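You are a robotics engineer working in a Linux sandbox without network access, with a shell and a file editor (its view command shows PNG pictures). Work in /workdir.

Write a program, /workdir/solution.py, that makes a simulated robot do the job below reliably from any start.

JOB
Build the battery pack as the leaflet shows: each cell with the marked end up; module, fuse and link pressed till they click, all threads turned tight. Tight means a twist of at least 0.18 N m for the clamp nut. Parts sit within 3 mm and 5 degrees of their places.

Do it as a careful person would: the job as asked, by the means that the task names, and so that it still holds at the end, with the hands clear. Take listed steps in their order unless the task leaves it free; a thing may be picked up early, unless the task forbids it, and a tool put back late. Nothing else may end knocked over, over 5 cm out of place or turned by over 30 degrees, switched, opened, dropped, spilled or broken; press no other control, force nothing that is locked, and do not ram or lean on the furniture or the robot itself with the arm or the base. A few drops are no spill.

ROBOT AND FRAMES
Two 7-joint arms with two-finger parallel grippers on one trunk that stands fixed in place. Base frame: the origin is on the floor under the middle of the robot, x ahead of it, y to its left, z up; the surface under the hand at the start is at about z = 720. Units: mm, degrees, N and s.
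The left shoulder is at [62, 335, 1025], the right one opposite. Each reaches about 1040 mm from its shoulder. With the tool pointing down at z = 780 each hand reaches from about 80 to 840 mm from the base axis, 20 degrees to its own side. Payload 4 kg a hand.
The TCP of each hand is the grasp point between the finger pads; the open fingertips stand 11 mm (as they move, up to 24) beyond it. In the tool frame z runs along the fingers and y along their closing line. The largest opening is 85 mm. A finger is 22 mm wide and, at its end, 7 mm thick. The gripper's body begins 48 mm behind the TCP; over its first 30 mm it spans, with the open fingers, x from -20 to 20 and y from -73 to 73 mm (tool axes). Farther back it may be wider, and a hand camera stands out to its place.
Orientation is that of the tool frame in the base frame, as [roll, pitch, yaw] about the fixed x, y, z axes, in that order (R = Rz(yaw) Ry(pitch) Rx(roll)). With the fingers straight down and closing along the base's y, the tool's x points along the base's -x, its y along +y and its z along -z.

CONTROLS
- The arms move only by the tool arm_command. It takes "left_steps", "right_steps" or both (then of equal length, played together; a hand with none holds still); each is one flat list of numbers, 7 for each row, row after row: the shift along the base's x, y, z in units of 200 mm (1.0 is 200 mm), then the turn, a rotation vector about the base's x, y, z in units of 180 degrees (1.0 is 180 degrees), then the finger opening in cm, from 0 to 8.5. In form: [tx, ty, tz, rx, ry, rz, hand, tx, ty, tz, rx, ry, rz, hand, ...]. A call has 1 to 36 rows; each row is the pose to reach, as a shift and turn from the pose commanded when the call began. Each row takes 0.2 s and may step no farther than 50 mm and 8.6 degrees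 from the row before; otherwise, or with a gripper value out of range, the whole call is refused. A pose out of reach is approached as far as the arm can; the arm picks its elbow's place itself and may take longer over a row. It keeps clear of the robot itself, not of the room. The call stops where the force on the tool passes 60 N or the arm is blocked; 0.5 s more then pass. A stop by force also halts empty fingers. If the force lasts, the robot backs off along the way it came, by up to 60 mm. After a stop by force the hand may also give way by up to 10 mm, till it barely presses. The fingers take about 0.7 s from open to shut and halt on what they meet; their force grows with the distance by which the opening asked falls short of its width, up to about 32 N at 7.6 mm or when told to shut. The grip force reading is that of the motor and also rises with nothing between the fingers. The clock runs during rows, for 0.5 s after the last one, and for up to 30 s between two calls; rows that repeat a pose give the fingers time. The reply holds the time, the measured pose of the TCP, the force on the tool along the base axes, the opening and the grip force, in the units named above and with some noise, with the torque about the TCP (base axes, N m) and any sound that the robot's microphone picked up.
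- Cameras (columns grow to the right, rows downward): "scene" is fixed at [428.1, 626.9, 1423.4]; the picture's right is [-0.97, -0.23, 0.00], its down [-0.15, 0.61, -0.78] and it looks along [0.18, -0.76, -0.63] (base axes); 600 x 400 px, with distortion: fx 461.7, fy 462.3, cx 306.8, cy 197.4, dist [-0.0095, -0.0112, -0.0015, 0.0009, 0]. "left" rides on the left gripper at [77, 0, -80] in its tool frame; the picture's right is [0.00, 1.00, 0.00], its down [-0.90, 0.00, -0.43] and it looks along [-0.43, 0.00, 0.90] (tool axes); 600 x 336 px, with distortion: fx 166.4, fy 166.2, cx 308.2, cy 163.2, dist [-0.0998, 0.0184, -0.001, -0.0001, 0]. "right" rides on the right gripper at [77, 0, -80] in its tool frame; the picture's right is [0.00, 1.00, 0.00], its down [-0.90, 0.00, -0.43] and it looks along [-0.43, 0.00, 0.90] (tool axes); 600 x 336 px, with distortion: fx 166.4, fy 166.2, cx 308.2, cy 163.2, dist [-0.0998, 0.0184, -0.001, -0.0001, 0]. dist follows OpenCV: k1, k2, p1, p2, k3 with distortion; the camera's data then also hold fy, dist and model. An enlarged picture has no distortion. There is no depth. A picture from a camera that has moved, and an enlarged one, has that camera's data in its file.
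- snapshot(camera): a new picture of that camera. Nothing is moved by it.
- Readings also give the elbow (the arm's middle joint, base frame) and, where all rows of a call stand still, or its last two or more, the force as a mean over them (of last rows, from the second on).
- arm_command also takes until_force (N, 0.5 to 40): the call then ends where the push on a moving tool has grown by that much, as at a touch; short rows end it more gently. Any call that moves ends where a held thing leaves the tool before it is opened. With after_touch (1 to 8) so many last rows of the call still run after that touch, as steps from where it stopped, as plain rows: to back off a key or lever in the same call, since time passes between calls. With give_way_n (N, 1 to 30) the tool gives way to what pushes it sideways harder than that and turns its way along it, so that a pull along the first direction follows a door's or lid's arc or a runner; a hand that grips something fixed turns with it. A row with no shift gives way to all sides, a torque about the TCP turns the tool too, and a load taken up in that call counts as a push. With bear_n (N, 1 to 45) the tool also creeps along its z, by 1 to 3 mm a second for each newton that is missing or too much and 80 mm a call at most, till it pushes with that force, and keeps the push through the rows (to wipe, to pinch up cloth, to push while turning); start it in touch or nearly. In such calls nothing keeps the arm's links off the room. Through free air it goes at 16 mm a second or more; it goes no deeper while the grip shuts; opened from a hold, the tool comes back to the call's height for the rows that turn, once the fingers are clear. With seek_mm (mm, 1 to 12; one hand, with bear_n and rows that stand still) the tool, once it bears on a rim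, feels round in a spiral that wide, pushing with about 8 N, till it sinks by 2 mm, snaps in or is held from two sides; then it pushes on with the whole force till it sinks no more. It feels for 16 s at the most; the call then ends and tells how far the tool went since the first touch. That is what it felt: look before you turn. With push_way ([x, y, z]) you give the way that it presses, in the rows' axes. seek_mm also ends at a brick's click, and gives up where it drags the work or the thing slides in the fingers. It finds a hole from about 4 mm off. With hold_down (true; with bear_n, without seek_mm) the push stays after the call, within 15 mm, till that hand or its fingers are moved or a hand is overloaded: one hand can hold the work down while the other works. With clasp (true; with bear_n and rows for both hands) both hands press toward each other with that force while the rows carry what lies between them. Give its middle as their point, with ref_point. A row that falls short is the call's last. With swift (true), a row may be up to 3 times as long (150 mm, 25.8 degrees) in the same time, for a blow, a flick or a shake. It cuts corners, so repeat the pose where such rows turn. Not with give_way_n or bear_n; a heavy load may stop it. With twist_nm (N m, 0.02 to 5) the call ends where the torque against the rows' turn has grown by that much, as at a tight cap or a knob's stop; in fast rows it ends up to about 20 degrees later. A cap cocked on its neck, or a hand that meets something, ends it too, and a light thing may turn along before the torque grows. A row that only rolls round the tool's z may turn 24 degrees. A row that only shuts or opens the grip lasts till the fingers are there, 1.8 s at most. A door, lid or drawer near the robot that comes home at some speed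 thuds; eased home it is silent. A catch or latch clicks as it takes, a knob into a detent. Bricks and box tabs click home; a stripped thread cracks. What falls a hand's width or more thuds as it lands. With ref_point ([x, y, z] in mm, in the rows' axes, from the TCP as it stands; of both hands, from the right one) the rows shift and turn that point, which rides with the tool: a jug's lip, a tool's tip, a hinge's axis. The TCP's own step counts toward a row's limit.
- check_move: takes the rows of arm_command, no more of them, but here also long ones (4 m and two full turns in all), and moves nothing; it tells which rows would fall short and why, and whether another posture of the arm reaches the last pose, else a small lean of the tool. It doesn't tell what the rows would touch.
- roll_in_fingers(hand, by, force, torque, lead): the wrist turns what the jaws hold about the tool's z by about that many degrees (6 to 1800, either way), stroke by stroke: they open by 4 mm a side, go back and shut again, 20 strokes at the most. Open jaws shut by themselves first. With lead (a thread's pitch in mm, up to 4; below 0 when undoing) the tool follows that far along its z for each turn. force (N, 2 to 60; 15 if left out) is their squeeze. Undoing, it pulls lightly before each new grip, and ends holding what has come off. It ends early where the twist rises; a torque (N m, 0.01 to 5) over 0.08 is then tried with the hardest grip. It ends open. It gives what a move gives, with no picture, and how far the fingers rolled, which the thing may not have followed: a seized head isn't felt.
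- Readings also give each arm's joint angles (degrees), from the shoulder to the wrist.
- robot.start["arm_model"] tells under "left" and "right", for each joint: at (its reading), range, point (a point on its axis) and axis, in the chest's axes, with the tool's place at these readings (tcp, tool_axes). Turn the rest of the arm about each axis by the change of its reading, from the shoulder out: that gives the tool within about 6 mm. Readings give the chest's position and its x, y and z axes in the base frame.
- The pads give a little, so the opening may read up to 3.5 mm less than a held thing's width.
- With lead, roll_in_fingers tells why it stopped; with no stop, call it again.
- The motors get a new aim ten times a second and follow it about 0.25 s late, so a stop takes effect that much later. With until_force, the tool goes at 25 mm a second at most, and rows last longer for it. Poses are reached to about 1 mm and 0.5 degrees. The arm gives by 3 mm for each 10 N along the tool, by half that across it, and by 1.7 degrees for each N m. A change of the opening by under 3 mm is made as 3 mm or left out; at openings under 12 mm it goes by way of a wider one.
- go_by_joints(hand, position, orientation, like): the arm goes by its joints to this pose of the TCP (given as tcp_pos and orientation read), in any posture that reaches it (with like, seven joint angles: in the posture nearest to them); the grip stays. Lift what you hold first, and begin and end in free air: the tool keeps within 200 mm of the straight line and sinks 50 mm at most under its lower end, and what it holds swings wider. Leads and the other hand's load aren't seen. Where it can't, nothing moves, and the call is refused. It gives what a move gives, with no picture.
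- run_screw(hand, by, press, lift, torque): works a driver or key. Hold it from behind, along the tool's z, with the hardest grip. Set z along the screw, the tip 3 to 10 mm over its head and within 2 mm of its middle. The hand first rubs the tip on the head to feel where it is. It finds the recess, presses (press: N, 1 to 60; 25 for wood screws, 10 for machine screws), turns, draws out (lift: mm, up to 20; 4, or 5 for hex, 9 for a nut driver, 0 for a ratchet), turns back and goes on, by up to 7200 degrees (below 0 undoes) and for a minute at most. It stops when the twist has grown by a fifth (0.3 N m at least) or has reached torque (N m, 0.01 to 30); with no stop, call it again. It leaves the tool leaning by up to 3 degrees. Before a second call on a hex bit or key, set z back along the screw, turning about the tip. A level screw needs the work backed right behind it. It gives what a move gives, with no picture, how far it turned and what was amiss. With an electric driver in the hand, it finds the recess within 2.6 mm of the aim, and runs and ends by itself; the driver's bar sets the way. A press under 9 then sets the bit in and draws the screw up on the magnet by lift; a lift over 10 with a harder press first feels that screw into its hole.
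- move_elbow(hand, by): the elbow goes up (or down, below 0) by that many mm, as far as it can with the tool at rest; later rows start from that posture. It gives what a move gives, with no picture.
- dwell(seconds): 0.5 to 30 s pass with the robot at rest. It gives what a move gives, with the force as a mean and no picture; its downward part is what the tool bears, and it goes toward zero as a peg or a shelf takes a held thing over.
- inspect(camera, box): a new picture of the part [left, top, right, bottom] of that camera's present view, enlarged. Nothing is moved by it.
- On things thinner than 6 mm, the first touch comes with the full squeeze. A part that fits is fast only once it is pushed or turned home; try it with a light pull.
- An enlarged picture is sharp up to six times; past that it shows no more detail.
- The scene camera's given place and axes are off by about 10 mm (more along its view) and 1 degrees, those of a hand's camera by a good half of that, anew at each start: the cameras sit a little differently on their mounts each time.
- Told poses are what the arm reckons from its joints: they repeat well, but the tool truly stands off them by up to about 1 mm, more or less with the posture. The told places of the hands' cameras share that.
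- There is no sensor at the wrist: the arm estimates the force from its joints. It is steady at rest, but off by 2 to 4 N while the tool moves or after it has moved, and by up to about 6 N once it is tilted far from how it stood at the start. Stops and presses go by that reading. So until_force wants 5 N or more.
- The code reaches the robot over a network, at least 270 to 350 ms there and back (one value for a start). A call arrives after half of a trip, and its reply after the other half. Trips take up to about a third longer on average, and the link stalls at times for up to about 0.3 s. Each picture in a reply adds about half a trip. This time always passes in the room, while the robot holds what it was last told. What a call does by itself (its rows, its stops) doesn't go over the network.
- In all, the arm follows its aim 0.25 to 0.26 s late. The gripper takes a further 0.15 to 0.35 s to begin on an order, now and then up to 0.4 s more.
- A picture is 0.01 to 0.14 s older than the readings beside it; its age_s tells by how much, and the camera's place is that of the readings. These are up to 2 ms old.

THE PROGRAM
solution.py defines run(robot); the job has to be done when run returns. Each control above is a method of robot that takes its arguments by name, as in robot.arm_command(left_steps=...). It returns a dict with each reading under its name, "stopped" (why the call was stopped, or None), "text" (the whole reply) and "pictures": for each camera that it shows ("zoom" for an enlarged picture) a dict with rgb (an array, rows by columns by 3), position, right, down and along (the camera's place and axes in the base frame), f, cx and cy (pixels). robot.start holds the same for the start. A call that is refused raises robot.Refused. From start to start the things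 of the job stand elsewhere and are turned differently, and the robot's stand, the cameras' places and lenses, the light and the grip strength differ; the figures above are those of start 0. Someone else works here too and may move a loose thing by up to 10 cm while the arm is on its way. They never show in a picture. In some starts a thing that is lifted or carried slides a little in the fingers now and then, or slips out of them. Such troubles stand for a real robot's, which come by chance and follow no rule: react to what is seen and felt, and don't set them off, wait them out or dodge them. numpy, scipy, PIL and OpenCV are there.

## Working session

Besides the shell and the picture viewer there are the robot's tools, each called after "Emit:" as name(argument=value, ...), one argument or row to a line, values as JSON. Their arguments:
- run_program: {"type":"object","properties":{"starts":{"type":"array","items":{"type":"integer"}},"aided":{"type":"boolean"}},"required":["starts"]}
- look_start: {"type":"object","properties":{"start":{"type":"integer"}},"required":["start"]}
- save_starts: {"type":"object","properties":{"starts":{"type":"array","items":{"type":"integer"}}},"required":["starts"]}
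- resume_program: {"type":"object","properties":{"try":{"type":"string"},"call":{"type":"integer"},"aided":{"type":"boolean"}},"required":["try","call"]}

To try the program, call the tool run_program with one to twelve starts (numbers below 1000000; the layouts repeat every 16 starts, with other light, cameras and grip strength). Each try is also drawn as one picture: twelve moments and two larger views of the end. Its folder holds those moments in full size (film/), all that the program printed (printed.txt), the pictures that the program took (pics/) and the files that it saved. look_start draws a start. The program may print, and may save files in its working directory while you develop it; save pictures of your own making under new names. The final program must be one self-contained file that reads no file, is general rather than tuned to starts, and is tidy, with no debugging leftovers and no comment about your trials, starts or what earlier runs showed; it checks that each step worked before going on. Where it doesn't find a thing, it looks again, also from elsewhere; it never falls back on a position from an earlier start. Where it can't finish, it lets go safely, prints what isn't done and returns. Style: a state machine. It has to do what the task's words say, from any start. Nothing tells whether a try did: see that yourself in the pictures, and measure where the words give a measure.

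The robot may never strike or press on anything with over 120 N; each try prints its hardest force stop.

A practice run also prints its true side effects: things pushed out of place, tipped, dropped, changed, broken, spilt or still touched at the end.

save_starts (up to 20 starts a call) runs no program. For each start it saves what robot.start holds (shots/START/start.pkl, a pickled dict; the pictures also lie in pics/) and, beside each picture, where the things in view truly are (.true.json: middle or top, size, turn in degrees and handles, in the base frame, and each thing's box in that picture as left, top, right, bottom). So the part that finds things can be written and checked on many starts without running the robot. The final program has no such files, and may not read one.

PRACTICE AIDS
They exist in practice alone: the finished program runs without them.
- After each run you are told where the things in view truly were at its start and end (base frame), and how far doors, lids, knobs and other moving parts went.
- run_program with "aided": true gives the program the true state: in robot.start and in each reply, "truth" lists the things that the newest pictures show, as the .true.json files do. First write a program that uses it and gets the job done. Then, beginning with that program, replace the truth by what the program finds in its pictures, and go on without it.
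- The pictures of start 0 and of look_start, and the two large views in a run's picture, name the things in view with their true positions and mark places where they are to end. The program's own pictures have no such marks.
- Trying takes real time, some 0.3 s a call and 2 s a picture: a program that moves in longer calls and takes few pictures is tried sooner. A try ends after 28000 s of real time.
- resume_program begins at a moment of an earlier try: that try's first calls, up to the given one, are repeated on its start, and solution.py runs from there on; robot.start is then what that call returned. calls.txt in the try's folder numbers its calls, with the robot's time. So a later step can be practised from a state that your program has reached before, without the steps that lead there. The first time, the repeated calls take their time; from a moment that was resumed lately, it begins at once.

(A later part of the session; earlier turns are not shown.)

Emit:
run_program(
  starts=[464,465,466,467,468,469,470,471,472,478,479,477],
  aided=true,
)

```text
start 464: the program ran to its end; ended at 1900 s after 749 calls; force stops 0; side effects: none; picture: runs/048_start464/film.png
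truly, at the start (base frame, mm): pack cradle middle [727.0, -100.0, 765.0], turned -95.0 degrees; pack cell middle [618.0, 236.0, 752.0], turned 120.0 degrees; pack cell middle [771.0, 178.0, 752.0], turned -130.0 degrees; pack cell middle [546.0, 215.0, 752.0], turned -146.0 degrees; pack cell middle [715.0, 173.0, 758.0], turned -90.0 degrees; pack cell middle [613.0, 99.0, 752.0], turned 98.0 degrees; pack cell middle [715.0, 127.0, 758.0], turned -90.0 degrees; pack cell middle [588.0, 152.0, 752.0], turned -79.0 degrees; pack cell middle [772.0, 80.0, 752.0], turned 18.0 degrees; cell clamp middle [635.0, -100.0, 726.0], turned -90.0 degrees; contact strip middle [593.0, -80.0, 733.0], turned 90.0 degrees; clamp nut middle [545.0, -262.0, 727.0], turned -126.0 degrees; clamp nut middle [649.0, -423.0, 727.0], turned -107.0 degrees; guard module middle [774.0, -475.0, 729.0], turned 175.0 degrees; pack fuse middle [648.0, -316.0, 724.0], turned 73.0 degrees; arming link middle [578.0, -448.0, 726.0], turned 50.0 degrees
truly, at the end (base frame, mm): pack cradle middle [643.0, -71.0, 765.0], turned -94.0 degrees; pack cell middle [662.0, -84.0, 764.0], turned 174.0 degrees; pack cell middle [657.0, -156.0, 764.0], turned 119.0 degrees; pack cell middle [660.0, -108.0, 764.0], turned 140.0 degrees; pack cell middle [663.0, -60.0, 764.0], turned -62.0 degrees; pack cell middle [668.0, 11.0, 764.0], turned 173.0 degrees; pack cell middle [667.0, -13.0, 764.0], turned -60.0 degrees; pack cell middle [665.0, -36.0, 764.0], turned -129.0 degrees; pack cell middle [658.0, -132.0, 764.0], turned -79.0 degrees; cell clamp middle [662.0, -72.0, 793.0], turned -94.0 degrees; contact strip middle [663.0, -72.0, 805.0], turned 86.0 degrees; clamp nut middle [670.0, 34.0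, 810.0], turned -90.0 degrees; clamp nut middle [655.0, -179.0, 810.0], turned 22.0 degrees; guard module middle [620.0, -10.0, 742.0], turned -94.0 degrees; pack fuse middle [615.0, -81.0, 749.0], turned 86.0 degrees; arming link middle [611.0, -144.0, 750.0], turned 86.0 degrees
Setback in fetch: the right arm was held up: stopped in row 5 (right hand): the held thing left the tool; the commanded pose is now the measured one
The battery pack is built.

start 465: the program ran to its end; ended at 2545 s after 1131 calls; force stops 0; side effects: none; picture: runs/048_start465/film.png
truly, at the start (base frame, mm): pack cradle middle [697.0, -71.0, 765.0], turned -88.0 degrees; pack cell middle [526.0, 252.0, 752.0], turned 63.0 degrees; pack cell middle [718.0, 264.0, 752.0], turned 41.0 degrees; pack cell middle [494.0, 183.0, 752.0], turned 112.0 degrees; pack cell middle [665.0, 223.0, 758.0], turned -90.0 degrees; pack cell middle [538.0, 160.0, 752.0], turned 21.0 degrees; pack cell middle [665.0, 177.0, 758.0], turned -90.0 degrees; pack cell middle [542.0, -205.0, 752.0], turned -18.0 degrees; pack cell middle [715.0, 159.0, 752.0], turned 10.0 degrees; cell clamp middle [585.0, -50.0, 726.0], turned -90.0 degrees; contact strip middle [542.0, 14.0, 738.0], turned 105.0 degrees; clamp nut middle [722.0, -289.0, 727.0], turned 66.0 degrees; clamp nut middle [496.0, -229.0, 727.0], turned -17.0 degrees; guard module middle [587.0, -384.0, 729.0], turned 176.0 degrees; pack fuse middle [598.0, -205.0, 724.0], turned -23.0 degrees; arming link middle [491.0, -164.0, 726.0], turned 31.0 degrees
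truly, at the end (base frame, mm): pack cradle middle [667.0, -37.0, 765.0], turned -87.0 degrees; pack cell middle [690.0, -97.0, 764.0], turned 142.0 degrees; pack cell middle [689.0, -72.0, 764.0], turned 19.0 degrees; pack cell middle [688.0, -49.0, 764.0], turned 26.0 degrees; pack cell middle [684.0, 23.0, 764.0], turned -118.0 degrees; pack cell middle [685.0, 0.0, 764.0], turned 125.0 degrees; pack cell middle [687.0, -25.0, 764.0], turned 137.0 degrees; pack cell middle [683.0, 47.0, 764.0], turned 150.0 degrees; pack cell middle [691.0, -121.0, 764.0], turned 160.0 degrees; cell clamp middle [687.0, -37.0, 793.0], turned -87.0 degrees; contact strip middle [687.0, -37.0, 805.0], turned 93.0 degrees; clamp nut middle [682.0, 70.0, 810.0], turned 114.0 degrees; clamp nut middle [693.0, -143.0, 810.0], turned -82.0 degrees; guard module middle [609.0, 23.0, 730.0], turned -87.0 degrees; pack fuse middle [598.0, -205.0, 724.0], turned -23.0 degrees; arming link middle [491.0, -164.0, 726.0], turned 31.0 degrees
Setback in fetch: the fingers shut to 0 mm, not to 24 mm
Setback in check_seat: the guard module is not in its seat
Setback in fetch: the fingers shut to 0 mm, not to 24 mm
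Setback in fetch: the fingers shut to 30 mm, not to 24 mm
Setback in fetch: the fingers shut to 0 mm, not to 24 mm
Setback in fetch: the fingers shut to 0 mm, not to 24 mm
Setback in fetch: the fingers shut to 0 mm, not to 24 mm
Not done: guard module, fuse, link

start 466: the program ran to its end; ended at 1589 s after 629 calls; force stops 0; side effects: none; picture: runs/048_start466/film.png
truly, at the start (base frame, mm): pack cradle middle [740.0, 0.0, 765.0], turned -90.0 degrees; pack cell middle [635.0, 364.0, 752.0], turned 20.0 degrees; pack cell middle [775.0, 344.0, 752.0], turned 59.0 degrees; pack cell middle [561.0, 203.0, 752.0], turned 141.0 degrees; pack cell middle [715.0, 273.0, 758.0], turned -90.0 degrees; pack cell middle [603.0, 262.0, 752.0], turned -129.0 degrees; pack cell middle [715.0, 227.0, 758.0], turned -90.0 degrees; pack cell middle [568.0, 160.0, 752.0], turned 141.0 degrees; pack cell middle [773.0, 165.0, 752.0], turned -95.0 degrees; cell clamp middle [650.0, -5.0, 726.0], turned -95.0 degrees; contact strip middle [547.0, 7.0, 738.0], turned -86.0 degrees; clamp nut middle [626.0, -210.0, 727.0], turned -107.0 degrees; clamp nut middle [533.0, -215.0, 727.0], turned 153.0 degrees; guard module middle [628.0, -338.0, 729.0], turned -96.0 degrees; pack fuse middle [702.0, -377.0, 724.0], turned -12.0 degrees; arming link middle [765.0, -219.0, 726.0], turned 128.0 degrees
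truly, at the end (base frame, mm): pack cradle middle [676.0, 5.0, 765.0], turned -91.0 degrees; pack cell middle [695.0, -56.0, 764.0], turned 62.0 degrees; pack cell middle [696.0, -32.0, 764.0], turned 104.0 degrees; pack cell middle [696.0, -8.0, 764.0], turned 81.0 degrees; pack cell middle [698.0, 64.0, 764.0], turned 135.0 degrees; pack cell middle [697.0, 40.0, 764.0], turned 127.0 degrees; pack cell middle [697.0, 16.0, 764.0], turned -120.0 degrees; pack cell middle [698.0, 88.0, 764.0], turned 125.0 degrees; pack cell middle [695.0, -80.0, 764.0], turned -117.0 degrees; cell clamp middle [696.0, 4.0, 793.0], turned -91.0 degrees; contact strip middle [696.0, 5.0, 805.0], turned -91.0 degrees; clamp nut middle [695.0, -103.0, 810.0], turned 26.0 degrees; clamp nut middle [698.0, 111.0, 810.0], turned -39.0 degrees; guard module middle [650.0, 65.0, 742.0], turned -91.0 degrees; pack fuse middle [649.0, -7.0, 749.0], turned 89.0 degrees; arming link middle [648.0, -70.0, 750.0], turned 89.0 degrees
The battery pack is built.

start 467: the program ran to its end; ended at 1941 s after 761 calls; force stops 0; side effects: none; picture: runs/048_start467/film.png
truly, at the start (base frame, mm): pack cradle middle [667.0, -119.0, 765.0], turned -94.0 degrees; pack cell middle [515.0, 191.0, 752.0], turned 98.0 degrees; pack cell middle [720.0, 233.0, 752.0], turned 165.0 degrees; pack cell middle [615.0, 173.0, 758.0], turned -90.0 degrees; pack cell middle [665.0, 173.0, 758.0], turned -90.0 degrees; pack cell middle [560.0, 204.0, 752.0], turned -67.0 degrees; pack cell middle [665.0, 127.0, 758.0], turned -90.0 degrees; pack cell middle [599.0, 39.0, 752.0], turned 169.0 degrees; pack cell middle [729.0, 66.0, 752.0], turned -22.0 degrees; cell clamp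 middle [585.0, -100.0, 726.0], turned -90.0 degrees; contact strip middle [514.0, -54.0, 738.0], turned 77.0 degrees; clamp nut middle [538.0, -366.0, 727.0], turned 120.0 degrees; clamp nut middle [732.0, -376.0, 727.0], turned 13.0 degrees; guard module middle [517.0, -296.0, 729.0], turned -166.0 degrees; pack fuse middle [580.0, -299.0, 724.0], turned 38.0 degrees; arming link middle [715.0, -488.0, 726.0], turned 43.0 degrees
truly, at the end (base frame, mm): pack cradle middle [630.0, -96.0, 765.0], turned -95.0 degrees; pack cell middle [652.0, -62.0, 764.0], turned -38.0 degrees; pack cell middle [643.0, -182.0, 764.0], turned -3.0 degrees; pack cell middle [645.0, -158.0, 764.0], turned -92.0 degrees; pack cell middle [650.0, -86.0, 764.0], turned -106.0 degrees; pack cell middle [647.0, -134.0, 764.0], turned 107.0 degrees; pack cell middle [654.0, -38.0, 764.0], turned -37.0 degrees; pack cell middle [656.0, -14.0, 764.0], turned -176.0 degrees; pack cell middle [649.0, -110.0, 764.0], turned -62.0 degrees; cell clamp middle [649.0, -98.0, 793.0], turned -95.0 degrees; contact strip middle [650.0, -98.0, 805.0], turned -95.0 degrees; clamp nut middle [641.0, -204.0, 810.0], turned 1.0 degrees; clamp nut middle [658.0, 9.0, 810.0], turned -68.0 degrees; guard module middle [607.0, -34.0, 742.0], turned -94.0 degrees; pack fuse middle [602.0, -106.0, 749.0], turned 85.0 degrees; arming link middle [597.0, -169.0, 750.0], turned 84.0 degrees
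Setback in fetch: the fingers shut to 0 mm, not to 25 mm
The battery pack is built.

start 468: the program ran to its end; ended at 1891 s after 758 calls; force stops 0; side effects: none; picture: runs/048_start468/film.png
truly, at the start (base frame, mm): pack cradle middle [745.0, -1.0, 765.0], turned -91.0 degrees; pack cell middle [540.0, 303.0, 752.0], turned 74.0 degrees; pack cell middle [771.0, 337.0, 752.0], turned -174.0 degrees; pack cell middle [585.0, 274.0, 752.0], turned -71.0 degrees; pack cell middle [710.0, 276.0, 758.0], turned -89.0 degrees; pack cell middle [549.0, 175.0, 752.0], turned 116.0 degrees; pack cell middle [711.0, 230.0, 758.0], turned -89.0 degrees; pack cell middle [608.0, 182.0, 752.0], turned 132.0 degrees; pack cell middle [774.0, 187.0, 752.0], turned -109.0 degrees; cell clamp middle [638.0, -4.0, 726.0], turned -89.0 degrees; contact strip middle [579.0, -6.0, 738.0], turned -111.0 degrees; clamp nut middle [592.0, -296.0, 727.0], turned 87.0 degrees; clamp nut middle [608.0, -234.0, 727.0], turned 50.0 degrees; guard module middle [735.0, -429.0, 729.0], turned -82.0 degrees; pack fuse middle [551.0, -205.0, 724.0], turned 128.0 degrees; arming link middle [701.0, -427.0, 726.0], turned 91.0 degrees
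truly, at the end (base frame, mm): pack cradle middle [680.0, 5.0, 765.0], turned -91.0 degrees; pack cell middle [699.0, -7.0, 764.0], turned 170.0 degrees; pack cell middle [699.0, -31.0, 764.0], turned 3.0 degrees; pack cell middle [700.0, 41.0, 764.0], turned -137.0 degrees; pack cell middle [700.0, 17.0, 764.0], turned -130.0 degrees; pack cell middle [702.0, 89.0, 764.0], turned 95.0 degrees; pack cell middle [701.0, 65.0, 764.0], turned -129.0 degrees; pack cell middle [698.0, -55.0, 764.0], turned -172.0 degrees; pack cell middle [697.0, -79.0, 764.0], turned -107.0 degrees; cell clamp middle [700.0, 5.0, 793.0], turned -92.0 degrees; contact strip middle [699.0, 5.0, 805.0], turned -92.0 degrees; clamp nut middle [697.0, -102.0, 810.0], turned -39.0 degrees; clamp nut middle [702.0, 112.0, 810.0], turned -33.0 degrees; guard module middle [654.0, 66.0, 742.0], turned -91.0 degrees; pack fuse middle [652.0, -6.0, 749.0], turned 89.0 degrees; arming link middle [651.0, -69.0, 750.0], turned 88.0 degrees
Setback in fetch: the fingers met something beside the clamp
The battery pack is built.

start 469: the program ran to its end; ended at 2798 s after 1303 calls; force stops 0; side effects: none; picture: runs/048_start469/film.png
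truly, at the start (base frame, mm): pack cradle middle [730.0, -120.0, 765.0], turned -91.0 degrees; pack cell middle [610.0, 246.0, 752.0], turned -156.0 degrees; pack cell middle [772.0, 192.0, 752.0], turned -142.0 degrees; pack cell middle [542.0, 169.0, 752.0], turned 173.0 degrees; pack cell middle [715.0, 173.0, 758.0], turned -90.0 degrees; pack cell middle [597.0, 120.0, 752.0], turned -107.0 degrees; pack cell middle [715.0, 127.0, 758.0], turned -90.0 degrees; pack cell middle [554.0, 113.0, 752.0], turned 100.0 degrees; pack cell middle [776.0, 41.0, 752.0], turned 161.0 degrees; cell clamp middle [635.0, -100.0, 726.0], turned -90.0 degrees; contact strip middle [594.0, -105.0, 738.0], turned 79.0 degrees; clamp nut middle [666.0, -375.0, 727.0], turned -127.0 degrees; clamp nut middle [511.0, -99.0, 727.0], turned -130.0 degrees; guard module middle [539.0, -393.0, 729.0], turned -80.0 degrees; pack fuse middle [596.0, -314.0, 724.0], turned 71.0 degrees; arming link middle [633.0, -261.0, 726.0], turned 109.0 degrees
truly, at the end (base frame, mm): pack cradle middle [638.0, -96.0, 765.0], turned -91.0 degrees; pack cell middle [657.0, -132.0, 764.0], turned 142.0 degrees; pack cell middle [656.0, -180.0, 764.0], turned 157.0 degrees; pack cell middle [656.0, -156.0, 764.0], turned 99.0 degrees; pack cell middle [658.0, -84.0, 764.0], turned -63.0 degrees; pack cell middle [658.0, -60.0, 764.0], turned -139.0 degrees; pack cell middle [659.0, -36.0, 764.0], turned -62.0 degrees; pack cell middle [659.0, -12.0, 764.0], turned 85.0 degrees; pack cell middle [657.0, -108.0, 764.0], turned 160.0 degrees; cell clamp middle [657.0, -97.0, 793.0], turned -91.0 degrees; contact strip middle [657.0, -97.0, 805.0], turned -91.0 degrees; clamp nut middle [660.0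, 11.0, 810.0], turned 5.0 degrees; clamp nut middle [655.0, -203.0, 810.0], turned 20.0 degrees; guard module middle [612.0, -36.0, 742.0], turned -91.0 degrees; pack fuse middle [629.0, -114.0, 742.0], turned 89.0 degrees; arming link middle [633.0, -261.0, 726.0], turned 109.0 degrees
Setback in fetch: the right arm was held up: stopped in row 6 (right hand): the held thing left the tool; the commanded pose is now the measured one
Setback in fetch: the left arm was held up: stopped in row 5 (left hand): the held thing left the tool; the commanded pose is now the measured one
Setback in fetch: the fuse is not where it was
Setback in choose: no way was found to bring the fuse to its seat
Setback in fetch: the fingers shut to 0 mm, not to 29 mm
Setback in choose: no way was found to bring the fuse to its seat
Setback in choose: no way was found to bring the fuse to its seat
Setback in choose: no way was found to bring the fuse to its seat
Setback in choose: no way was found to bring the fuse to its seat
Not done: fuse, link

start 470: the program ran to its end; ended at 1844 s after 741 calls; force stops 0; side effects: none; picture: runs/048_start470/film.png
truly, at the start (base frame, mm): pack cradle middle [731.0, 85.0, 765.0], turned -89.0 degrees; pack cell middle [559.0, 329.0, 752.0], turned -148.0 degrees; pack cell middle [776.0, 438.0, 752.0], turned -122.0 degrees; pack cell middle [581.0, 419.0, 752.0], turned -151.0 degrees; pack cell middle [711.0, 353.0, 758.0], turned -91.0 degrees; pack cell middle [602.0, 317.0, 752.0], turned 117.0 degrees; pack cell middle [710.0, 307.0, 758.0], turned -91.0 degrees; pack cell middle [547.0, 258.0, 752.0], turned 81.0 degrees; pack cell middle [778.0, 244.0, 752.0], turned -109.0 degrees; cell clamp middle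 [635.0, 100.0, 726.0], turned -90.0 degrees; contact strip middle [569.0, 113.0, 734.0], turned -116.0 degrees; clamp nut middle [759.0, -270.0, 727.0], turned 168.0 degrees; clamp nut middle [642.0, -124.0, 727.0], turned 84.0 degrees; guard module middle [616.0, -57.0, 729.0], turned 38.0 degrees; pack fuse middle [554.0, -58.0, 724.0], turned -21.0 degrees; arming link middle [594.0, -194.0, 726.0], turned 25.0 degrees
truly, at the end (base frame, mm): pack cradle middle [652.0, 69.0, 765.0], turned -91.0 degrees; pack cell middle [673.0, 153.0, 764.0], turned 24.0 degrees; pack cell middle [672.0, 33.0, 764.0], turned -41.0 degrees; pack cell middle [671.0, 9.0, 764.0], turned -88.0 degrees; pack cell middle [672.0, 81.0, 764.0], turned 150.0 degrees; pack cell middle [673.0, 105.0, 764.0], turned 27.0 degrees; pack cell middle [673.0, 129.0, 764.0], turned -147.0 degrees; pack cell middle [672.0, 57.0, 764.0], turned -38.0 degrees; pack cell middle [671.0, -15.0, 764.0], turned -25.0 degrees; cell clamp middle [672.0, 69.0, 793.0], turned -91.0 degrees; contact strip middle [672.0, 70.0, 805.0], turned 89.0 degrees; clamp nut middle [674.0, 176.0, 810.0], turned 70.0 degrees; clamp nut middle [671.0, -38.0, 810.0], turned 172.0 degrees; guard module middle [626.0, 130.0, 742.0], turned -91.0 degrees; pack fuse middle [625.0, 57.0, 749.0], turned 89.0 degrees; arming link middle [624.0, -5.0, 750.0], turned 89.0 degrees
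Setback in fetch: the fingers shut to 0 mm, not to 24 mm
The battery pack is built.

start 471: the program ran to its end; ended at 1663 s after 626 calls; force stops 0; side effects: none; picture: runs/048_start471/film.png
truly, at the start (base frame, mm): pack cradle middle [744.0, -9.0, 765.0], turned -94.0 degrees; pack cell middle [596.0, 329.0, 752.0], turned 41.0 degrees; pack cell middle [770.0, 339.0, 752.0], turned -51.0 degrees; pack cell middle [563.0, 245.0, 752.0], turned -36.0 degrees; pack cell middle [714.0, 275.0, 758.0], turned -87.0 degrees; pack cell middle [666.0, 226.0, 758.0], turned -87.0 degrees; pack cell middle [716.0, 229.0, 758.0], turned -87.0 degrees; pack cell middle [604.0, 199.0, 752.0], turned 72.0 degrees; pack cell middle [779.0, 168.0, 752.0], turned 29.0 degrees; cell clamp middle [659.0, -32.0, 726.0], turned -90.0 degrees; contact strip middle [570.0, 32.0, 739.0], turned -73.0 degrees; clamp nut middle [646.0, -351.0, 727.0], turned 134.0 degrees; clamp nut middle [623.0, -259.0, 727.0], turned 149.0 degrees; guard module middle [622.0, -197.0, 729.0], turned 3.0 degrees; pack fuse middle [553.0, -219.0, 724.0], turned -42.0 degrees; arming link middle [597.0, -120.0, 726.0], turned 55.0 degrees
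truly, at the end (base frame, mm): pack cradle middle [702.0, 17.0, 765.0], turned -95.0 degrees; pack cell middle [717.0, -44.0, 764.0], turned 96.0 degrees; pack cell middle [719.0, -21.0, 764.0], turned 138.0 degrees; pack cell middle [721.0, 3.0, 764.0], turned 52.0 degrees; pack cell middle [728.0, 75.0, 764.0], turned 158.0 degrees; pack cell middle [726.0, 51.0, 764.0], turned -136.0 degrees; pack cell middle [723.0, 27.0, 764.0], turned -110.0 degrees; pack cell middle [730.0, 99.0, 764.0], turned 123.0 degrees; pack cell middle [715.0, -68.0, 764.0], turned -5.0 degrees; cell clamp middle [722.0, 15.0, 793.0], turned -95.0 degrees; contact strip middle [722.0, 15.0, 805.0], turned -95.0 degrees; clamp nut middle [732.0, 122.0, 810.0], turned -79.0 degrees; clamp nut middle [712.0, -91.0, 810.0], turned 140.0 degrees; guard module middle [681.0, 79.0, 742.0], turned -95.0 degrees; pack fuse middle [674.0, 7.0, 749.0], turned 85.0 degrees; arming link middle [668.0, -55.0, 750.0], turned 85.0 degrees
The battery pack is built.

start 472: the program ran to its end; ended at 1992 s after 981 calls; force stops 0; side effects: none; picture: runs/048_start472/film.png
truly, at the start (base frame, mm): pack cradle middle [731.0, -66.0, 765.0], turned -94.0 degrees; pack cell middle [532.0, 197.0, 752.0], turned -81.0 degrees; pack cell middle [786.0, 285.0, 752.0], turned -58.0 degrees; pack cell middle [606.0, 108.0, 752.0], turned -164.0 degrees; pack cell middle [715.0, 223.0, 758.0], turned -90.0 degrees; pack cell middle [559.0, 121.0, 752.0], turned -33.0 degrees; pack cell middle [715.0, 177.0, 758.0], turned -90.0 degrees; pack cell middle [598.0, 200.0, 752.0], turned 78.0 degrees; pack cell middle [778.0, 84.0, 752.0], turned -69.0 degrees; cell clamp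 middle [635.0, -50.0, 726.0], turned -90.0 degrees; contact strip middle [544.0, -245.0, 728.0], turned -81.0 degrees; clamp nut middle [517.0, 4.0, 727.0], turned -50.0 degrees; clamp nut middle [660.0, -365.0, 727.0], turned 93.0 degrees; guard module middle [771.0, -323.0, 729.0], turned -164.0 degrees; pack fuse middle [651.0, -239.0, 724.0], turned -102.0 degrees; arming link middle [723.0, -428.0, 726.0], turned -166.0 degrees
truly, at the end (base frame, mm): pack cradle middle [658.0, -39.0, 765.0], turned -96.0 degrees; pack cell middle [677.0, -53.0, 764.0], turned -148.0 degrees; pack cell middle [675.0, -77.0, 764.0], turned 170.0 degrees; pack cell middle [687.0, 43.0, 764.0], turned -95.0 degrees; pack cell middle [680.0, -29.0, 764.0], turned -50.0 degrees; pack cell middle [682.0, -5.0, 764.0], turned -98.0 degrees; pack cell middle [684.0, 19.0, 764.0], turned -65.0 degrees; pack cell middle [673.0, -101.0, 764.0], turned -3.0 degrees; pack cell middle [670.0, -125.0, 764.0], turned 110.0 degrees; cell clamp middle [674.0, -88.0, 793.0], turned -96.0 degrees; contact strip middle [678.0, -41.0, 806.0], turned 84.0 degrees; clamp nut middle [668.0, -147.0, 812.0], turned -178.0 degrees; clamp nut middle [630.0, 72.0, 739.0], turned -154.0 degrees; guard module middle [771.0, -323.0, 729.0], turned -164.0 degrees; pack fuse middle [651.0, -239.0, 724.0], turned -102.0 degrees; arming link middle [723.0, -428.0, 726.0], turned -166.0 degrees
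Setback in check_seat: the left nut is not in its seat
Setback in choose: no way was found to bring the left nut to its seat
Setback in drag: the fingertips did not come down where they should
Setback in choose: no way was found to bring the left nut to its seat
Setback in drag: the fingertips did not come down where they should
Setback in drag: the fingertips did not come down where they should
Setback in drag: the fingertips did not come down where they should
Not done: right nut, left nut, guard module, fuse, link

start 478: the program ran to its end; ended at 1828 s after 718 calls; force stops 0; side effects: none; picture: runs/048_start478/film.png
truly, at the start (base frame, mm): pack cradle middle [690.0, 0.0, 765.0], turned -90.0 degrees; pack cell middle [489.0, 292.0, 752.0], turned 118.0 degrees; pack cell middle [713.0, 323.0, 752.0], turned -15.0 degrees; pack cell middle [497.0, 250.0, 752.0], turned -68.0 degrees; pack cell middle [665.0, 273.0, 758.0], turned -90.0 degrees; pack cell middle [510.0, 202.0, 752.0], turned -23.0 degrees; pack cell middle [665.0, 227.0, 758.0], turned -90.0 degrees; pack cell middle [527.0, 155.0, 752.0], turned -132.0 degrees; pack cell middle [717.0, 183.0, 752.0], turned 36.0 degrees; cell clamp middle [597.0, 19.0, 726.0], turned -94.0 degrees; contact strip middle [504.0, -16.0, 738.0], turned -89.0 degrees; clamp nut middle [738.0, -162.0, 727.0], turned 2.0 degrees; clamp nut middle [700.0, -406.0, 727.0], turned 102.0 degrees; guard module middle [601.0, -265.0, 729.0], turned -34.0 degrees; pack fuse middle [723.0, -259.0, 724.0], turned -101.0 degrees; arming link middle [518.0, -172.0, 726.0], turned -44.0 degrees
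truly, at the end (base frame, mm): pack cradle middle [686.0, 8.0, 765.0], turned -91.0 degrees; pack cell middle [704.0, -53.0, 764.0], turned -153.0 degrees; pack cell middle [705.0, -29.0, 764.0], turned 99.0 degrees; pack cell middle [705.0, -4.0, 764.0], turned 152.0 degrees; pack cell middle [707.0, 68.0, 764.0], turned 130.0 degrees; pack cell middle [706.0, 44.0, 764.0], turned 85.0 degrees; pack cell middle [706.0, 20.0, 764.0], turned -122.0 degrees; pack cell middle [707.0, 92.0, 764.0], turned -11.0 degrees; pack cell middle [704.0, -76.0, 764.0], turned 98.0 degrees; cell clamp middle [705.0, 8.0, 793.0], turned -91.0 degrees; contact strip middle [705.0, 8.0, 805.0], turned -91.0 degrees; clamp nut middle [708.0, 115.0, 810.0], turned 131.0 degrees; clamp nut middle [703.0, -99.0, 810.0], turned -173.0 degrees; guard module middle [660.0, 68.0, 742.0], turned -91.0 degrees; pack fuse middle [658.0, -3.0, 749.0], turned 89.0 degrees; arming link middle [657.0, -66.0, 750.0], turned 89.0 degrees
Setback in fetch: the left arm was held up: stopped in row 5 (left hand): the held thing left the tool; the commanded pose is now the measured one
The battery pack is built.

start 479: the program ran to its end; ended at 1899 s after 744 calls; force stops 0; side effects: none; picture: runs/048_start479/film.png
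truly, at the start (base frame, mm): pack cradle middle [744.0, -9.0, 765.0], turned -90.0 degrees; pack cell middle [542.0, 183.0, 752.0], turned -97.0 degrees; pack cell middle [775.0, 255.0, 752.0], turned 140.0 degrees; pack cell middle [659.0, 295.0, 758.0], turned -94.0 degrees; pack cell middle [709.0, 292.0, 758.0], turned -94.0 degrees; pack cell middle [538.0, 272.0, 752.0], turned -139.0 degrees; pack cell middle [706.0, 246.0, 758.0], turned -94.0 degrees; pack cell middle [596.0, 239.0, 752.0], turned -137.0 degrees; pack cell middle [697.0, 149.0, 752.0], turned 131.0 degrees; cell clamp middle [635.0, 0.0, 726.0], turned -90.0 degrees; contact strip middle [603.0, -76.0, 736.0], turned 112.0 degrees; clamp nut middle [604.0, -253.0, 727.0], turned -99.0 degrees; clamp nut middle [518.0, -108.0, 727.0], turned 8.0 degrees; guard module middle [680.0, -365.0, 729.0], turned 68.0 degrees; pack fuse middle [741.0, -380.0, 724.0], turned -163.0 degrees; arming link middle [622.0, -341.0, 726.0], turned -28.0 degrees
truly, at the end (base frame, mm): pack cradle middle [699.0, 7.0, 765.0], turned -100.0 degrees; pack cell middle [716.0, -8.0, 764.0], turned -164.0 degrees; pack cell middle [703.0, -78.0, 764.0], turned -73.0 degrees; pack cell middle [712.0, -31.0, 764.0], turned 88.0 degrees; pack cell middle [721.0, 16.0, 764.0], turned 117.0 degrees; pack cell middle [725.0, 40.0, 764.0], turned 157.0 degrees; pack cell middle [729.0, 63.0, 764.0], turned -130.0 degrees; pack cell middle [708.0, -55.0, 764.0], turned 139.0 degrees; pack cell middle [733.0, 87.0, 764.0], turned -174.0 degrees; cell clamp middle [718.0, 4.0, 793.0], turned -100.0 degrees; contact strip middle [719.0, 4.0, 805.0], turned -101.0 degrees; clamp nut middle [699.0, -101.0, 810.0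], turned -53.0 degrees; clamp nut middle [737.0, 109.0, 810.0], turned -4.0 degrees; guard module middle [683.0, 71.0, 743.0], turned -100.0 degrees; pack fuse middle [670.0, 0.0, 749.0], turned 80.0 degrees; arming link middle [659.0, -61.0, 750.0], turned 78.0 degrees
Setback in set_down: the contact strip came down on something
Setback in work_in: the guard module stopped 8.3 mm over its seat
The battery pack is built.

start 477: the program ran to its end; ended at 1675 s after 638 calls; force stops 0; side effects: none; picture: runs/048_start477/film.png
truly, at the start (base frame, mm): pack cradle middle [742.0, 93.0, 765.0], turned -90.0 degrees; pack cell middle [659.0, 439.0, 758.0], turned -89.0 degrees; pack cell middle [782.0, 401.0, 752.0], turned 174.0 degrees; pack cell middle [660.0, 393.0, 758.0], turned -89.0 degrees; pack cell middle [710.0, 394.0, 758.0], turned -89.0 degrees; pack cell middle [661.0, 347.0, 758.0], turned -89.0 degrees; pack cell middle [711.0, 348.0, 758.0], turned -89.0 degrees; pack cell middle [667.0, 239.0, 752.0], turned 62.0 degrees; pack cell middle [777.0, 315.0, 752.0], turned 16.0 degrees; cell clamp middle [612.0, 101.0, 726.0], turned -95.0 degrees; contact strip middle [573.0, 352.0, 728.0], turned 72.0 degrees; clamp nut middle [565.0, -216.0, 727.0], turned -169.0 degrees; clamp nut middle [625.0, -108.0, 727.0], turned 26.0 degrees; guard module middle [567.0, 24.0, 729.0], turned 32.0 degrees; pack fuse middle [757.0, -320.0, 724.0], turned -57.0 degrees; arming link middle [639.0, -202.0, 726.0], turned -153.0 degrees
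truly, at the end (base frame, mm): pack cradle middle [649.0, 67.0, 765.0], turned -90.0 degrees; pack cell middle [669.0, 55.0, 764.0], turned -162.0 degrees; pack cell middle [669.0, -17.0, 764.0], turned -10.0 degrees; pack cell middle [669.0, 103.0, 764.0], turned -57.0 degrees; pack cell middle [669.0, 128.0, 764.0], turned 153.0 degrees; pack cell middle [670.0, 152.0, 764.0], turned -111.0 degrees; pack cell middle [669.0, 79.0, 764.0], turned 122.0 degrees; pack cell middle [669.0, 7.0, 764.0], turned 90.0 degrees; pack cell middle [669.0, 31.0, 764.0], turned -154.0 degrees; cell clamp middle [669.0, 67.0, 793.0], turned -90.0 degrees; contact strip middle [669.0, 67.0, 805.0], turned -90.0 degrees; clamp nut middle [669.0, -40.0, 810.0], turned 144.0 degrees; clamp nut middle [670.0, 174.0, 810.0], turned -133.0 degrees; guard module middle [622.0, 127.0, 742.0], turned -91.0 degrees; pack fuse middle [622.0, 56.0, 750.0], turned 90.0 degrees; arming link middle [622.0, -7.0, 750.0], turned 90.0 degrees
The battery pack is built.
```

```bash
cd /workdir; cat tools/lg.sh; grep -n "^[A-Z]" runs/048_start472/log.txt | grep -v "CHOOSE\|RELEASE\|WORK_IN" | sed -n 18,60p | cut -c1-170
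```

```text
#!/bin/bash
# lg.sh RUNGLOB FROMCALL [TOCALL]: compact log
f=$(ls -d /workdir/runs/$1*/log.txt | head -1)
python3 - $f ${2:-0} ${3:-99999} <<'P'
import sys,re
n=0
for l in open(sys.argv[1]):
    k=re.search(r'#(\d+)',l)
    if k: n=int(k.group(1))
    if int(sys.argv[2])<=n<=int(sys.argv[3]):
        l=re.sub(r'(left|right) joints allow a turn about the tool.s z of: \[.*?\]( \|)?','',l.rstrip()); l=re.sub(r' +',' ',l).replace('[ ','[').replace(' ]',']').replace("'",'').replace('the force on the tool changed by as much as was asked','TOUCH').replace('until_force: ','uf'); l=re.sub(r'; the commanded pose[^|]*','',l); l=re.sub(r'stopped in row (\d+) \(\w+ hand\)',r'STOP\1',l)
        print(l[:330])
P
255:FETCH #263 t512 cell>cell 8 (minus up) [776.51  83.88 752.39] l-15/134:0.3 r-15/-94:1.0
264:HAND_OVER #273 t537
278:INSERT #289 t574
294:EXAMINE #303 t601
299:FETCH #309 t614 clamp>clamp [634.22 -49.75 732.62] r+30/90:0.0 r+30/85:0.5
306:INSERT #316 t630
322:EXAMINE #330 t650
328:FETCH #337 t668 contact strip>contact strip [ 543.01 -244.89  723.6 ] r+15/-170:0.0 r+15/-4:0.6
335:INSERT #344 t682
351:EXAMINE #358 t705
357:EXAMINE #366 t723
363:EXAMINE #374 t740
368:EXAMINE #380 t754
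373:EXAMINE #386 t768
378:DRAW_CRADLE #392 t781 cradle>[656.41 -37.1 ] [726.41 -67.1  731.92] r+15/-4:0.1 r+15/-4:0.0
391:FETCH #406 t810 nut>right nut [515.71   3.56 729.7 ] r+0/-149:0.0 r+0/-170:0.1
398:INSERT #413 t826
409:SCREW_ON #424 t841
419:FETCH #431 t983 nut>[557.23  91.44] [ 659.98 -364.99  729.7 ] r-15/120:0.0 r-15/-180:0.0
426:SET_DOWN #438 t996
435:FETCH #445 t1009 nut>left nut [557.23  91.44 729.7 ] l+0/-180:0.0 l+0/159:0.3
443:INSERT #454 t1031
456:SCREW_ON #465 t1049
463:CHECK_SEAT #470 t1076
468:PRINT Setback in check_seat: the left nut is not in its seat
470:RECOVER #476 t1090
477:UNFOLD #482 t1098
480:SURVEY #484 t1110
506:EXAMINE #551 t1202
511:PRINT Setback in choose: no way was found to bring the left nut to its seat
513:RECOVER #557 t1235
520:UNFOLD #563 t1244
523:SURVEY #565 t1253
549:EXAMINE #632 t1342
554:DRAG #638 t1376
558:PRINT Setback in drag: the fingertips did not come down where they should
560:RECOVER #642 t1385
568:UNFOLD #649 t1394
571:SURVEY #651 t1405
597:EXAMINE #718 t1496
602:PRINT Setback in choose: no way was found to bring the left nut to its seat
604:RECOVER #724 t1530
611:UNFOLD #730 t1538
```

```bash
cd /workdir; tools/lg.sh 048_start472 303 358; tools/lg.sh 048_start472 454 476
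```

```text
CHOOSE #303 t601
EXAMINE #303 t601
 #305 t607 r p[615.8 -49. 867.6] w85.3 F[0 -2 2] e[-0.5 0.1 -0.4]
 #308 t614 r p[568.3 -90.2 866.7] w85.3 F[-1 -2 3] e[0.3 -0.4 -0.9]
 fit 309_p9 confirm clamp step [0.27 0.55 -0.08 -0. 0. -0.08] [0.87 0.91] err [-0.78 0.25 0.27] tilt 0.0/0
CHOOSE #309 t614
FETCH #309 t614 clamp>clamp [634.22 -49.75 732.62] r+30/90:0.0 r+30/85:0.5
 #311 t622 r p[633.8 -55.2 807.9] w35.6 F[1 -1 -1] e[-0.1 0.5 -0.5]
 fit 312_p10 confirm clamp step [0.23 -1.36 0.01 -0. -0. -0.06] [0.92 0.96] err [-0.55 -1.11 0.28] tilt 0.0/0
 #313 t623 r p[634.6 -57.5 793.9] w35.6 F[1 -3 -1] e[0.5 -0.5 0.5]
 #314 t626 r {uf8} p[633.9 -57.3 748.6] w35.6 F[0 -2 0] e[-0.2 -0.3 0.2]
 #315 t628 r p[634. -57.4 748.7] w26.6 F[0 -1 0] e[-0.1 -0.4 0.3]
 #316 t630 r p[633.5 -56.3 808.7] w26.6 F[0 -2 -1] e[-0.6 0.7 0.3]
INSERT #316 t630
 #318 t633 r p[667.8 -75. 860.5] w26.6 F[1 0 0] e[0.1 -0. -0.2]
 label (10, array([0.39, -0.3 , -0.19, -0.16]))
 fit 320_o23 check_hold clamp step [0.01 -0.09 0. -0.01 0.02 -0.03] [0.94] err [3.02 45.08 -0.03] tilt 0.1/1
 #322 t637 r p[747.9 -75.3 860.7] w26.6 F[-1 -1 -1] e[-0. 0. 0.]
 #323 t638 r p[747.8 -75.3 860.7] w26.6 F[-1 -1 -1] e[-0.1 0. 0.]
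 #324 t640 r {uf8} p[748. -75.2 831.4] w26.6 F[1 -1 1] e[0.1 0.1 -0.4] S[0.1 0.1 15.4]0.2deg,y0.0
 #325 t643 r {uf8} p[748.1 -76.3 816.3] w26.6 F[0 -4 3] e[0.2 -1. 2.3] S[0.2 -0.9 0.3]0.3deg,y-0.1
WORK_IN #325 t643
 #326 t645 r {bear_n: 9} p[748.6 -76.4 816.] w26.6 F[-1 -5 8] e[0.7 -1.1 2.] S[0.8 -0.9 0.1]0.6deg,y-0.0
 #327 t646 r p[748.9 -76.5 816.] w26.6 F[0 -3 3] e[0.3 -0.1 0.] S[1.1 -0.9 0.1]0.6deg,y-0.0
RELEASE #327 t646
 #328 t648 r p[748.8 -76.3 813.8] w32.0 F[0 -1 0] e[0.2 0.1 -2.2]
 #329 t650 r p[748.8 -76.7 874.6] w32.0 F[-2 0 0] e[0.2 -0.3 -1.4]
 fit 330_o24 stands_at clamp step [-1.08 0.02 0.59 -0.01 0. 0.06] [0.7] err [3.79 47.87 1.32] tilt 0.5/0
CHOOSE #330 t650
EXAMINE #330 t650
 #332 t660 r p[532.9 -234.8 867.3] w85.3 F[1 1 3] e[-0.1 0. -1.1]
 #333 t661 r p[520.6 -243.8 867.1] w85.3 F[0 -1 1] e[0. -0.1 -0.9]
 #336 t668 r p[475.9 -285.2 866.7] w85.3 F[0 -1 1] e[0.2 -0.2 -0.9]
 fit 337_p11 confirm contact strip step [0.26 -0.02 -1.51 0.15 -0.11 -0.01] [0.77 0.67] err [-1.03 0.09 -0.65] tilt 0.7/0
CHOOSE #337 t668
FETCH #337 t668 contact strip>contact strip [543.01 -244.89 723.6] r+15/-170:0.0 r+15/-4:0.6
 #339 t673 r p[545.8 -244.7 811.3] w24.5 F[0 1 -1] e[-0.1 0.1 -0.7]
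 fit 340_p12 confirm contact strip step [-0.41 -0.38 0.01 -0. 0. 0.1] [0.43 0.3] err [-1.44 -0.29 -0.65] tilt 0.7/0
 #341 t675 r p[545.3 -245.3 796.5] w24.5 F[-1 1 -1] e[-0.2 -0.1 -0.5]
 #342 t678 r {uf8} p[545.9 -245.3 751.6] w24.5 F[0 -1 1] e[0.4 -0.1 -0.4]
 #343 t680 r p[545.9 -245.3 751.9] w15.8 F[-1 -1 1] e[0.4 -0.1 -0.1]
 #344 t682 r p[545.3 -244.9 812.] w15.8 F[-1 0 -1] e[-0.2 0.3 0.]
INSERT #344 t682
 #346 t689 r p[745.6 -68.2 864.2] w15.8 F[0 -1 2] e[0.3 0.4 -0.3] S[0.2 0.4 34.1]0.1deg,y-0.3
 label (16, array([-0.53, 0.25, -0.08, 0.09]))
 fit 348_o25 check_hold contact strip step [0.61 -0. -0.01 -0.01 -0.02 0.02] [0.94] err [0.1 0.34 -0.45] tilt 0.1/1
 #350 t692 r p[745.6 -68.3 864.3] w15.8 F[0 -1 2] e[0.2 0. -0.3] S[0.2 0.1 34.]0.0deg,y0.1
 #351 t693 r p[745.6 -68.2 864.2] w15.8 F[0 -1 2] e[0.2 0.1 -0.1] S[0.2 0.2 33.9]0.0deg,y0.1
 #352 t695 r {uf8} p[745. -68.7 843.1] w15.8 F[0 -1 3] e[-0.4 -0.4 -0.] S[-0.4 -0.4 12.8]0.0deg,y0.1
 #353 t698 r {uf8} p[745.6 -68.8 828.8] w15.8 F[2 0 4] e[0.2 -0.5 0.5] S[0.3 -0.4 -1.5]0.2deg,y-0.0
WORK_IN #353 t698
 #354 t700 r {bear_n: 9} p[745.8 -68.6 828.7] w15.8 F[-2 -1 8] e[0.4 -0.3 0.4] S[0.5 -0.3 -1.6]0.1deg,y0.1
 #355 t701 r p[745.7 -68.8 828.9] w15.8 F[0 0 3] e[-0.1 -0.2 0.2] S[0.3 -0.4 -1.4]0.0deg,y-0.0
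RELEASE #355 t701
 #356 t702 r p[745.7 -68.6 829.7] w20.9 F[-1 0 3] e[-0.1 0. 1.]
 #357 t705 r p[745.2 -68.9 889.9] w20.9 F[-1 -1 1] e[-0.6 -0.3 1.2]
 fit 358_o26 stands_at contact strip step [-0.53 0.15 0.25 0. 0.01 -0.02] [0.94] err [0.1 -0.2 -1.2] tilt 0.1/0
CHOOSE #358 t705
EXAMINE #358 t705
 #454 t1031 l p[552.3 89.7 808.1] w25.6 F[1 -3 -2] e[-0.1 0.2 0.6]
INSERT #454 t1031
 #456 t1034 l p[607.1 107.2 859.4] w25.6 F[0 -2 2] e[0.6 0.1 -0.1] S[-82.7 33. 24.1]0.1deg,y-0.1
 label (8, array([-2.03, -1.21, 1.05, -0.42]))
 fit 458_o31 check_hold nut step [1.5 0. 1.01 -0. -0. 0.] [0.41] err [-3.94 0.46 -1.54] tilt 0.2/0
 fit 458_o32 check_hold nut step [3.48 -0. -0.6 0. -0.02 -0.] [0.69] err [-2.07 -0.22 0.07] tilt 0.2/0
 fit 458_o33 check_hold nut step [3.13 -0. -0.09 0. -1.47 -0.] [0.69] err [-2.46 -0.07 -0.45] tilt 1.7/0
 #460 t1038 l p[682. 66.7 859.1] w25.6 F[-1 -2 1] e[-0. -0.1 0.2] S[-0. -0.2 23.3]0.2deg,y0.3
 #461 t1039 l p[682.1 67. 859.3] w25.6 F[0 -2 0] e[0.1 0.2 0.2] S[0.1 0.2 23.5]0.1deg,y0.0
 #462 t1041 l {uf8} p[682.2 66.6 840.9] w25.6 F[0 -3 2] e[0.2 -0.2 -0.6] S[0.2 -0.2 5.1]0.1deg,y0.0
 #463 t1043 l {uf8} p[682.6 66.4 837.9] w25.6 F[-1 -1 7] e[0.6 -0.4 4.1] S[0.7 -0.4 2.1]0.2deg,y0.0
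WORK_IN #463 t1043
 #464 t1048 l {rock: 8} p[683.1 66.1 837.9] w25.6 F[0 -1 7] e[1.1 -0.7 4.1] S[1.2 -0.6 2.1]0.3deg,y0.2
 #465 t1049 l p[683.1 66.3 838.] w25.6 F[0 0 3] e[-0. 0.2 0.1] S[1.2 -0.4 2.2]0.4deg,y0.2
SCREW_ON #465 t1049
 #466 t1072 l roll_in_fingers{by: 1548.0, force: 20, torque: 0.06, lead: 1.0} p[684. 67.9 829.9] w5.0 F[1 -1 1] fingers rolled: 180.0 | strokes: 2 | stopped: the grip shut on nothing
 tq [0.34, 0.34, 0.12] [(cradle, [658, -39, 765], -96.0), (clamp, [674, -88, 793], 0), (strip, [678, -41, 806], 0), (nut, [668, -147, 812], 0), (nut, [630, 72, 739], 180)]
RELEASE #467 t1072
 #468 t1074 l p[684.1 67.9 830.] w33.8 F[1 -1 1] e[0.1 0. 0.1]
 #469 t1076 l p[683.6 67.5 890.8] w33.8 F[1 -1 0] e[-0.4 -0.4 0.9]
 fit 470_o34 stands_at nut step [-1.23 0.28 0.18 -0.48 0.22 0.41] [0.] err [54.69 -3.63 70.78] tilt 0.1/180
CHECK_SEAT #470 t1076
 #472 t1084 l p[705.7 66.1 899.7] w85.3 F[-1 0 0] e[0.1 0.3 0.]
 #475 t1090 l p[626.3 101.1 898.9] w85.3 F[0 -1 0] e[0.3 0.1 0.2]
 fit 476_o35 stands_at nut step [0. 0. 0. 0. 0. 0.] [0.] err [57.08 -6.25 77.88] tilt 0.0/180
 fit 476_o36 check_seat nut step [0. 0. 0. 0. 0. 0.] [0.] err [57.08 -6.25 77.88] tilt 0.0/180
PRINT Setback in check_seat: the left nut is not in its seat
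 truth [(cradle, [658, -39, 765], 0), (cell, [677, -53, 764], 0), (cell, [675, -77, 764], 180), (cell, [687, 43, 764], 0), (cell, [680, -29, 764], 180), (cell, [682, -5, 764], 0), (cell, [684, 19, 764], 180), (cell, [673, -101, 764], 0), (cell, [670, -125, 764], 180), (clamp, [674, -88, 793], 0), (strip, [678, -41, 806], 0), (nu
RECOVER #476 t1090
```

```bash
cd /workdir; cat tools/showfit.py; python3 tools/showfit.py 048_start472 320_o23 330_o24 312_p10
```

```text
"""showfit.py RUN tag [tag...] : draws guess (white) and result (magenta) on the views"""
import sys; sys.path.insert(0,'/workdir/tools')
import devrun,dev,numpy as np,glob
m=devrun.module(); g=vars(m)
def loadfit(p):
    d=devrun.load(m,p); vs=[]
    for x in d.get('views',[d.get('view')]):
        v=m.View.__new__(m.View); v.__dict__.update(x); v.camera.__dict__.setdefault('rise',0.0); vs.append(v)
    d['views']=vs; return d
if __name__=='__main__':
    ims=[]
    for tag in sys.argv[2:]:
        if tag.startswith('-'): continue
        d=loadfit(glob.glob(f'/workdir/runs/{sys.argv[1]}*/fits/{tag}*.pkl')[0])
        for v in d['views']:
            if 'kind' in d: ims.append(dev.draw(g,v,[(d['kind'],d['guess'],(255,255,255)),(d['kind'],d['r'][0],(255,0,255))]))
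            else: ims.append(dev.draw(g,v,[(m.CRADLE,d['near'],(255,255,255))]))
            if '-r' in sys.argv: ims.append(v.rgb)
            if '-c' in sys.argv: ims.append(dev.PAL[v.colours])
    dev.mont(ims,'/tmp/fit.png',3 if '-r' in sys.argv and '-c' in sys.argv else 2)
```

View /tmp/fit.png

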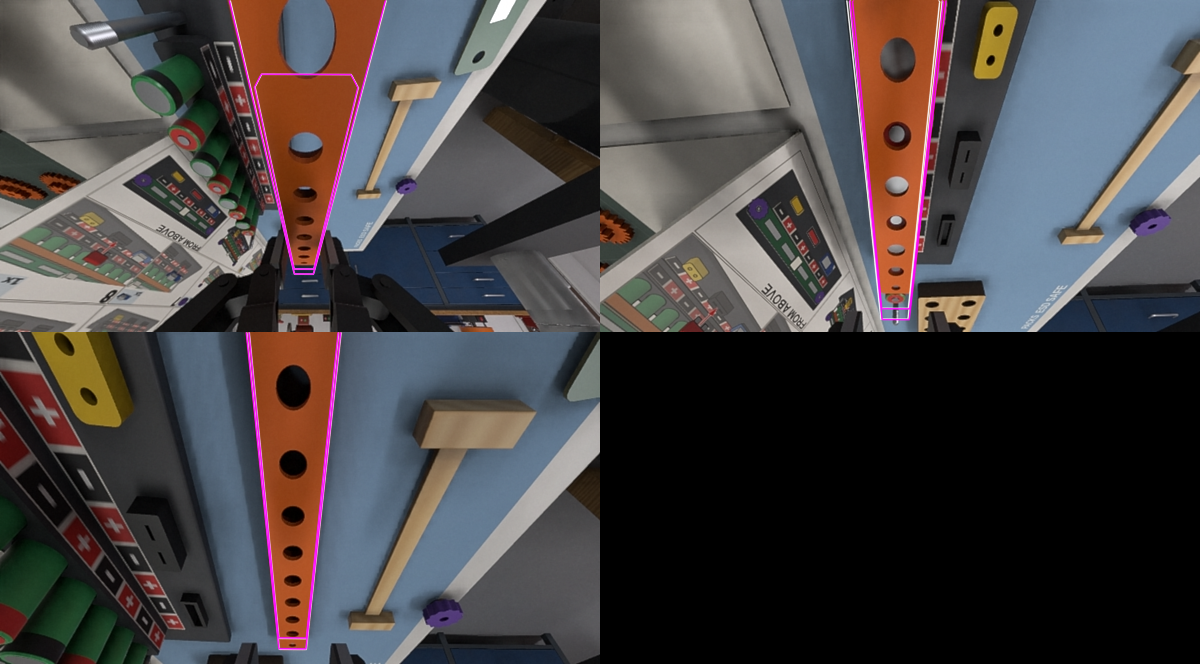

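```bash
cd /workdir; grep -n "^[A-Z]" runs/048_start465/log.txt | grep -v "CHOOSE\|RELEASE\|WORK_IN\|UNFOLD\|SURVEY\|RECOVER" | tail -32 | cut -c1-170; echo; grep -n "^[A-Z]" runs/048_start469/log.txt | grep -v "CHOOSE\|RELEASE\|WORK_IN\|UNFOLD\|SURVEY\|RECOVER" | tail -26 | cut -c1-170
```

```text
471:SCREW_ON #474 t1075
483:TIGHTEN #483 t1238
498:TIGHTEN #499 t1327
514:TIGHTEN #517 t1422
530:FETCH #535 t1472 guard module>guard module [ 586.95 -383.45  728.3 ] r-15/86:0.0 r-15/-177:0.2
538:PRINT Setback in fetch: the fingers shut to 0 mm, not to 24 mm
577:EXAMINE #620 t1614
582:FETCH #626 t1632 guard module>guard module [ 602.85 -299.87  728.5 ] r+30/-143:0.1 r+30/2:0.4
589:INSERT #633 t1646
602:PRESS #646 t1690
614:CHECK_SEAT #656 t1714
620:PRINT Setback in check_seat: the guard module is not in its seat
658:EXAMINE #739 t1842
664:FETCH #747 t1866 guard module>guard module [608.02  32.08 732.54] l+15/-177:0.2 l+15/2:0.2
671:PRINT Setback in fetch: the fingers shut to 0 mm, not to 24 mm
710:EXAMINE #830 t1998
716:FETCH #838 t2020 guard module>guard module [608.81  31.06 728.3 ] l+30/2:0.2 l+30/2:0.3
720:FETCH #841 t2031 guard module>guard module [610.66  30.74 728.31] l-15/2:1.0 l-15/-177:0.2
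724:FETCH #844 t2037 guard module>guard module [608.4   31.56 728.32] l-30/-176:0.1 l-30/-177:0.3
731:PRINT Setback in fetch: the fingers shut to 30 mm, not to 24 mm
770:EXAMINE #927 t2173
776:FETCH #935 t2195 guard module>guard module [608.69  27.87 732.44] l-15/2:0.3 l-15/-177:0.2
783:PRINT Setback in fetch: the fingers shut to 0 mm, not to 24 mm
822:EXAMINE #1018 t2323
828:FETCH #1026 t2346 guard module>guard module [608.65  25.23 732.48] l+15/2:0.1 l+15/2:0.2
832:FETCH #1029 t2356 guard module>guard module [608.72  25.13 732.48] r+15/-177:0.4 r+15/2:0.2
840:PRINT Setback in fetch: the fingers shut to 0 mm, not to 24 mm
879:EXAMINE #1114 t2498
885:FETCH #1122 t2521 guard module>guard module [608.76  24.13 731.94] r-15/2:0.5 r-15/-177:0.2
893:PRINT Setback in fetch: the fingers shut to 0 mm, not to 24 mm
896:PRINT Not done: guard module, fuse, link
897:END t2545 ['guard module', 'fuse', 'link']

633:INSERT #714 t1784
646:PRESS #727 t1825
661:PRESS_HOME #737 t1848
673:FETCH #749 t1875 fuse>[543.    43.44] [ 601.4  -315.33  724.5 ] r+0/161:0.0 r+0/-120:0.1
680:SET_DOWN #756 t1892
689:FETCH #763 t1906 fuse>fuse [543.    43.44 724.5 ] l-55/60:0.1 l-55/-3:1.5
697:INSERT #772 t1925
712:PRESS #785 t1952
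723:CHECK_SEAT #792 t1964
730:FETCH #800 t1982 fuse>fuse [628.55 -97.9  750.69] r+62/177:1.1 r+62/176:1.6
733:PRINT Setback in fetch: the fuse is not where it was
772:EXAMINE #879 t2098
777:PRINT Setback in choose: no way was found to bring the fuse to its seat
816:EXAMINE #961 t2229
821:FETCH #967 t2252 fuse>[588.77 218.2 ] [630.32 -97.8  749.02] l+20/175:1.7 l+20/-90:0.0
830:PRINT Setback in fetch: the fingers shut to 0 mm, not to 29 mm
869:EXAMINE #1053 t2387
874:PRINT Setback in choose: no way was found to bring the fuse to its seat
913:EXAMINE #1135 t2516
918:PRINT Setback in choose: no way was found to bring the fuse to its seat
956:EXAMINE #1216 t2645
961:PRINT Setback in choose: no way was found to bring the fuse to its seat
999:EXAMINE #1297 t2775
1004:PRINT Setback in choose: no way was found to bring the fuse to its seat
1007:PRINT Not done: fuse, link
1008:END t2798 ['fuse', 'link']
```

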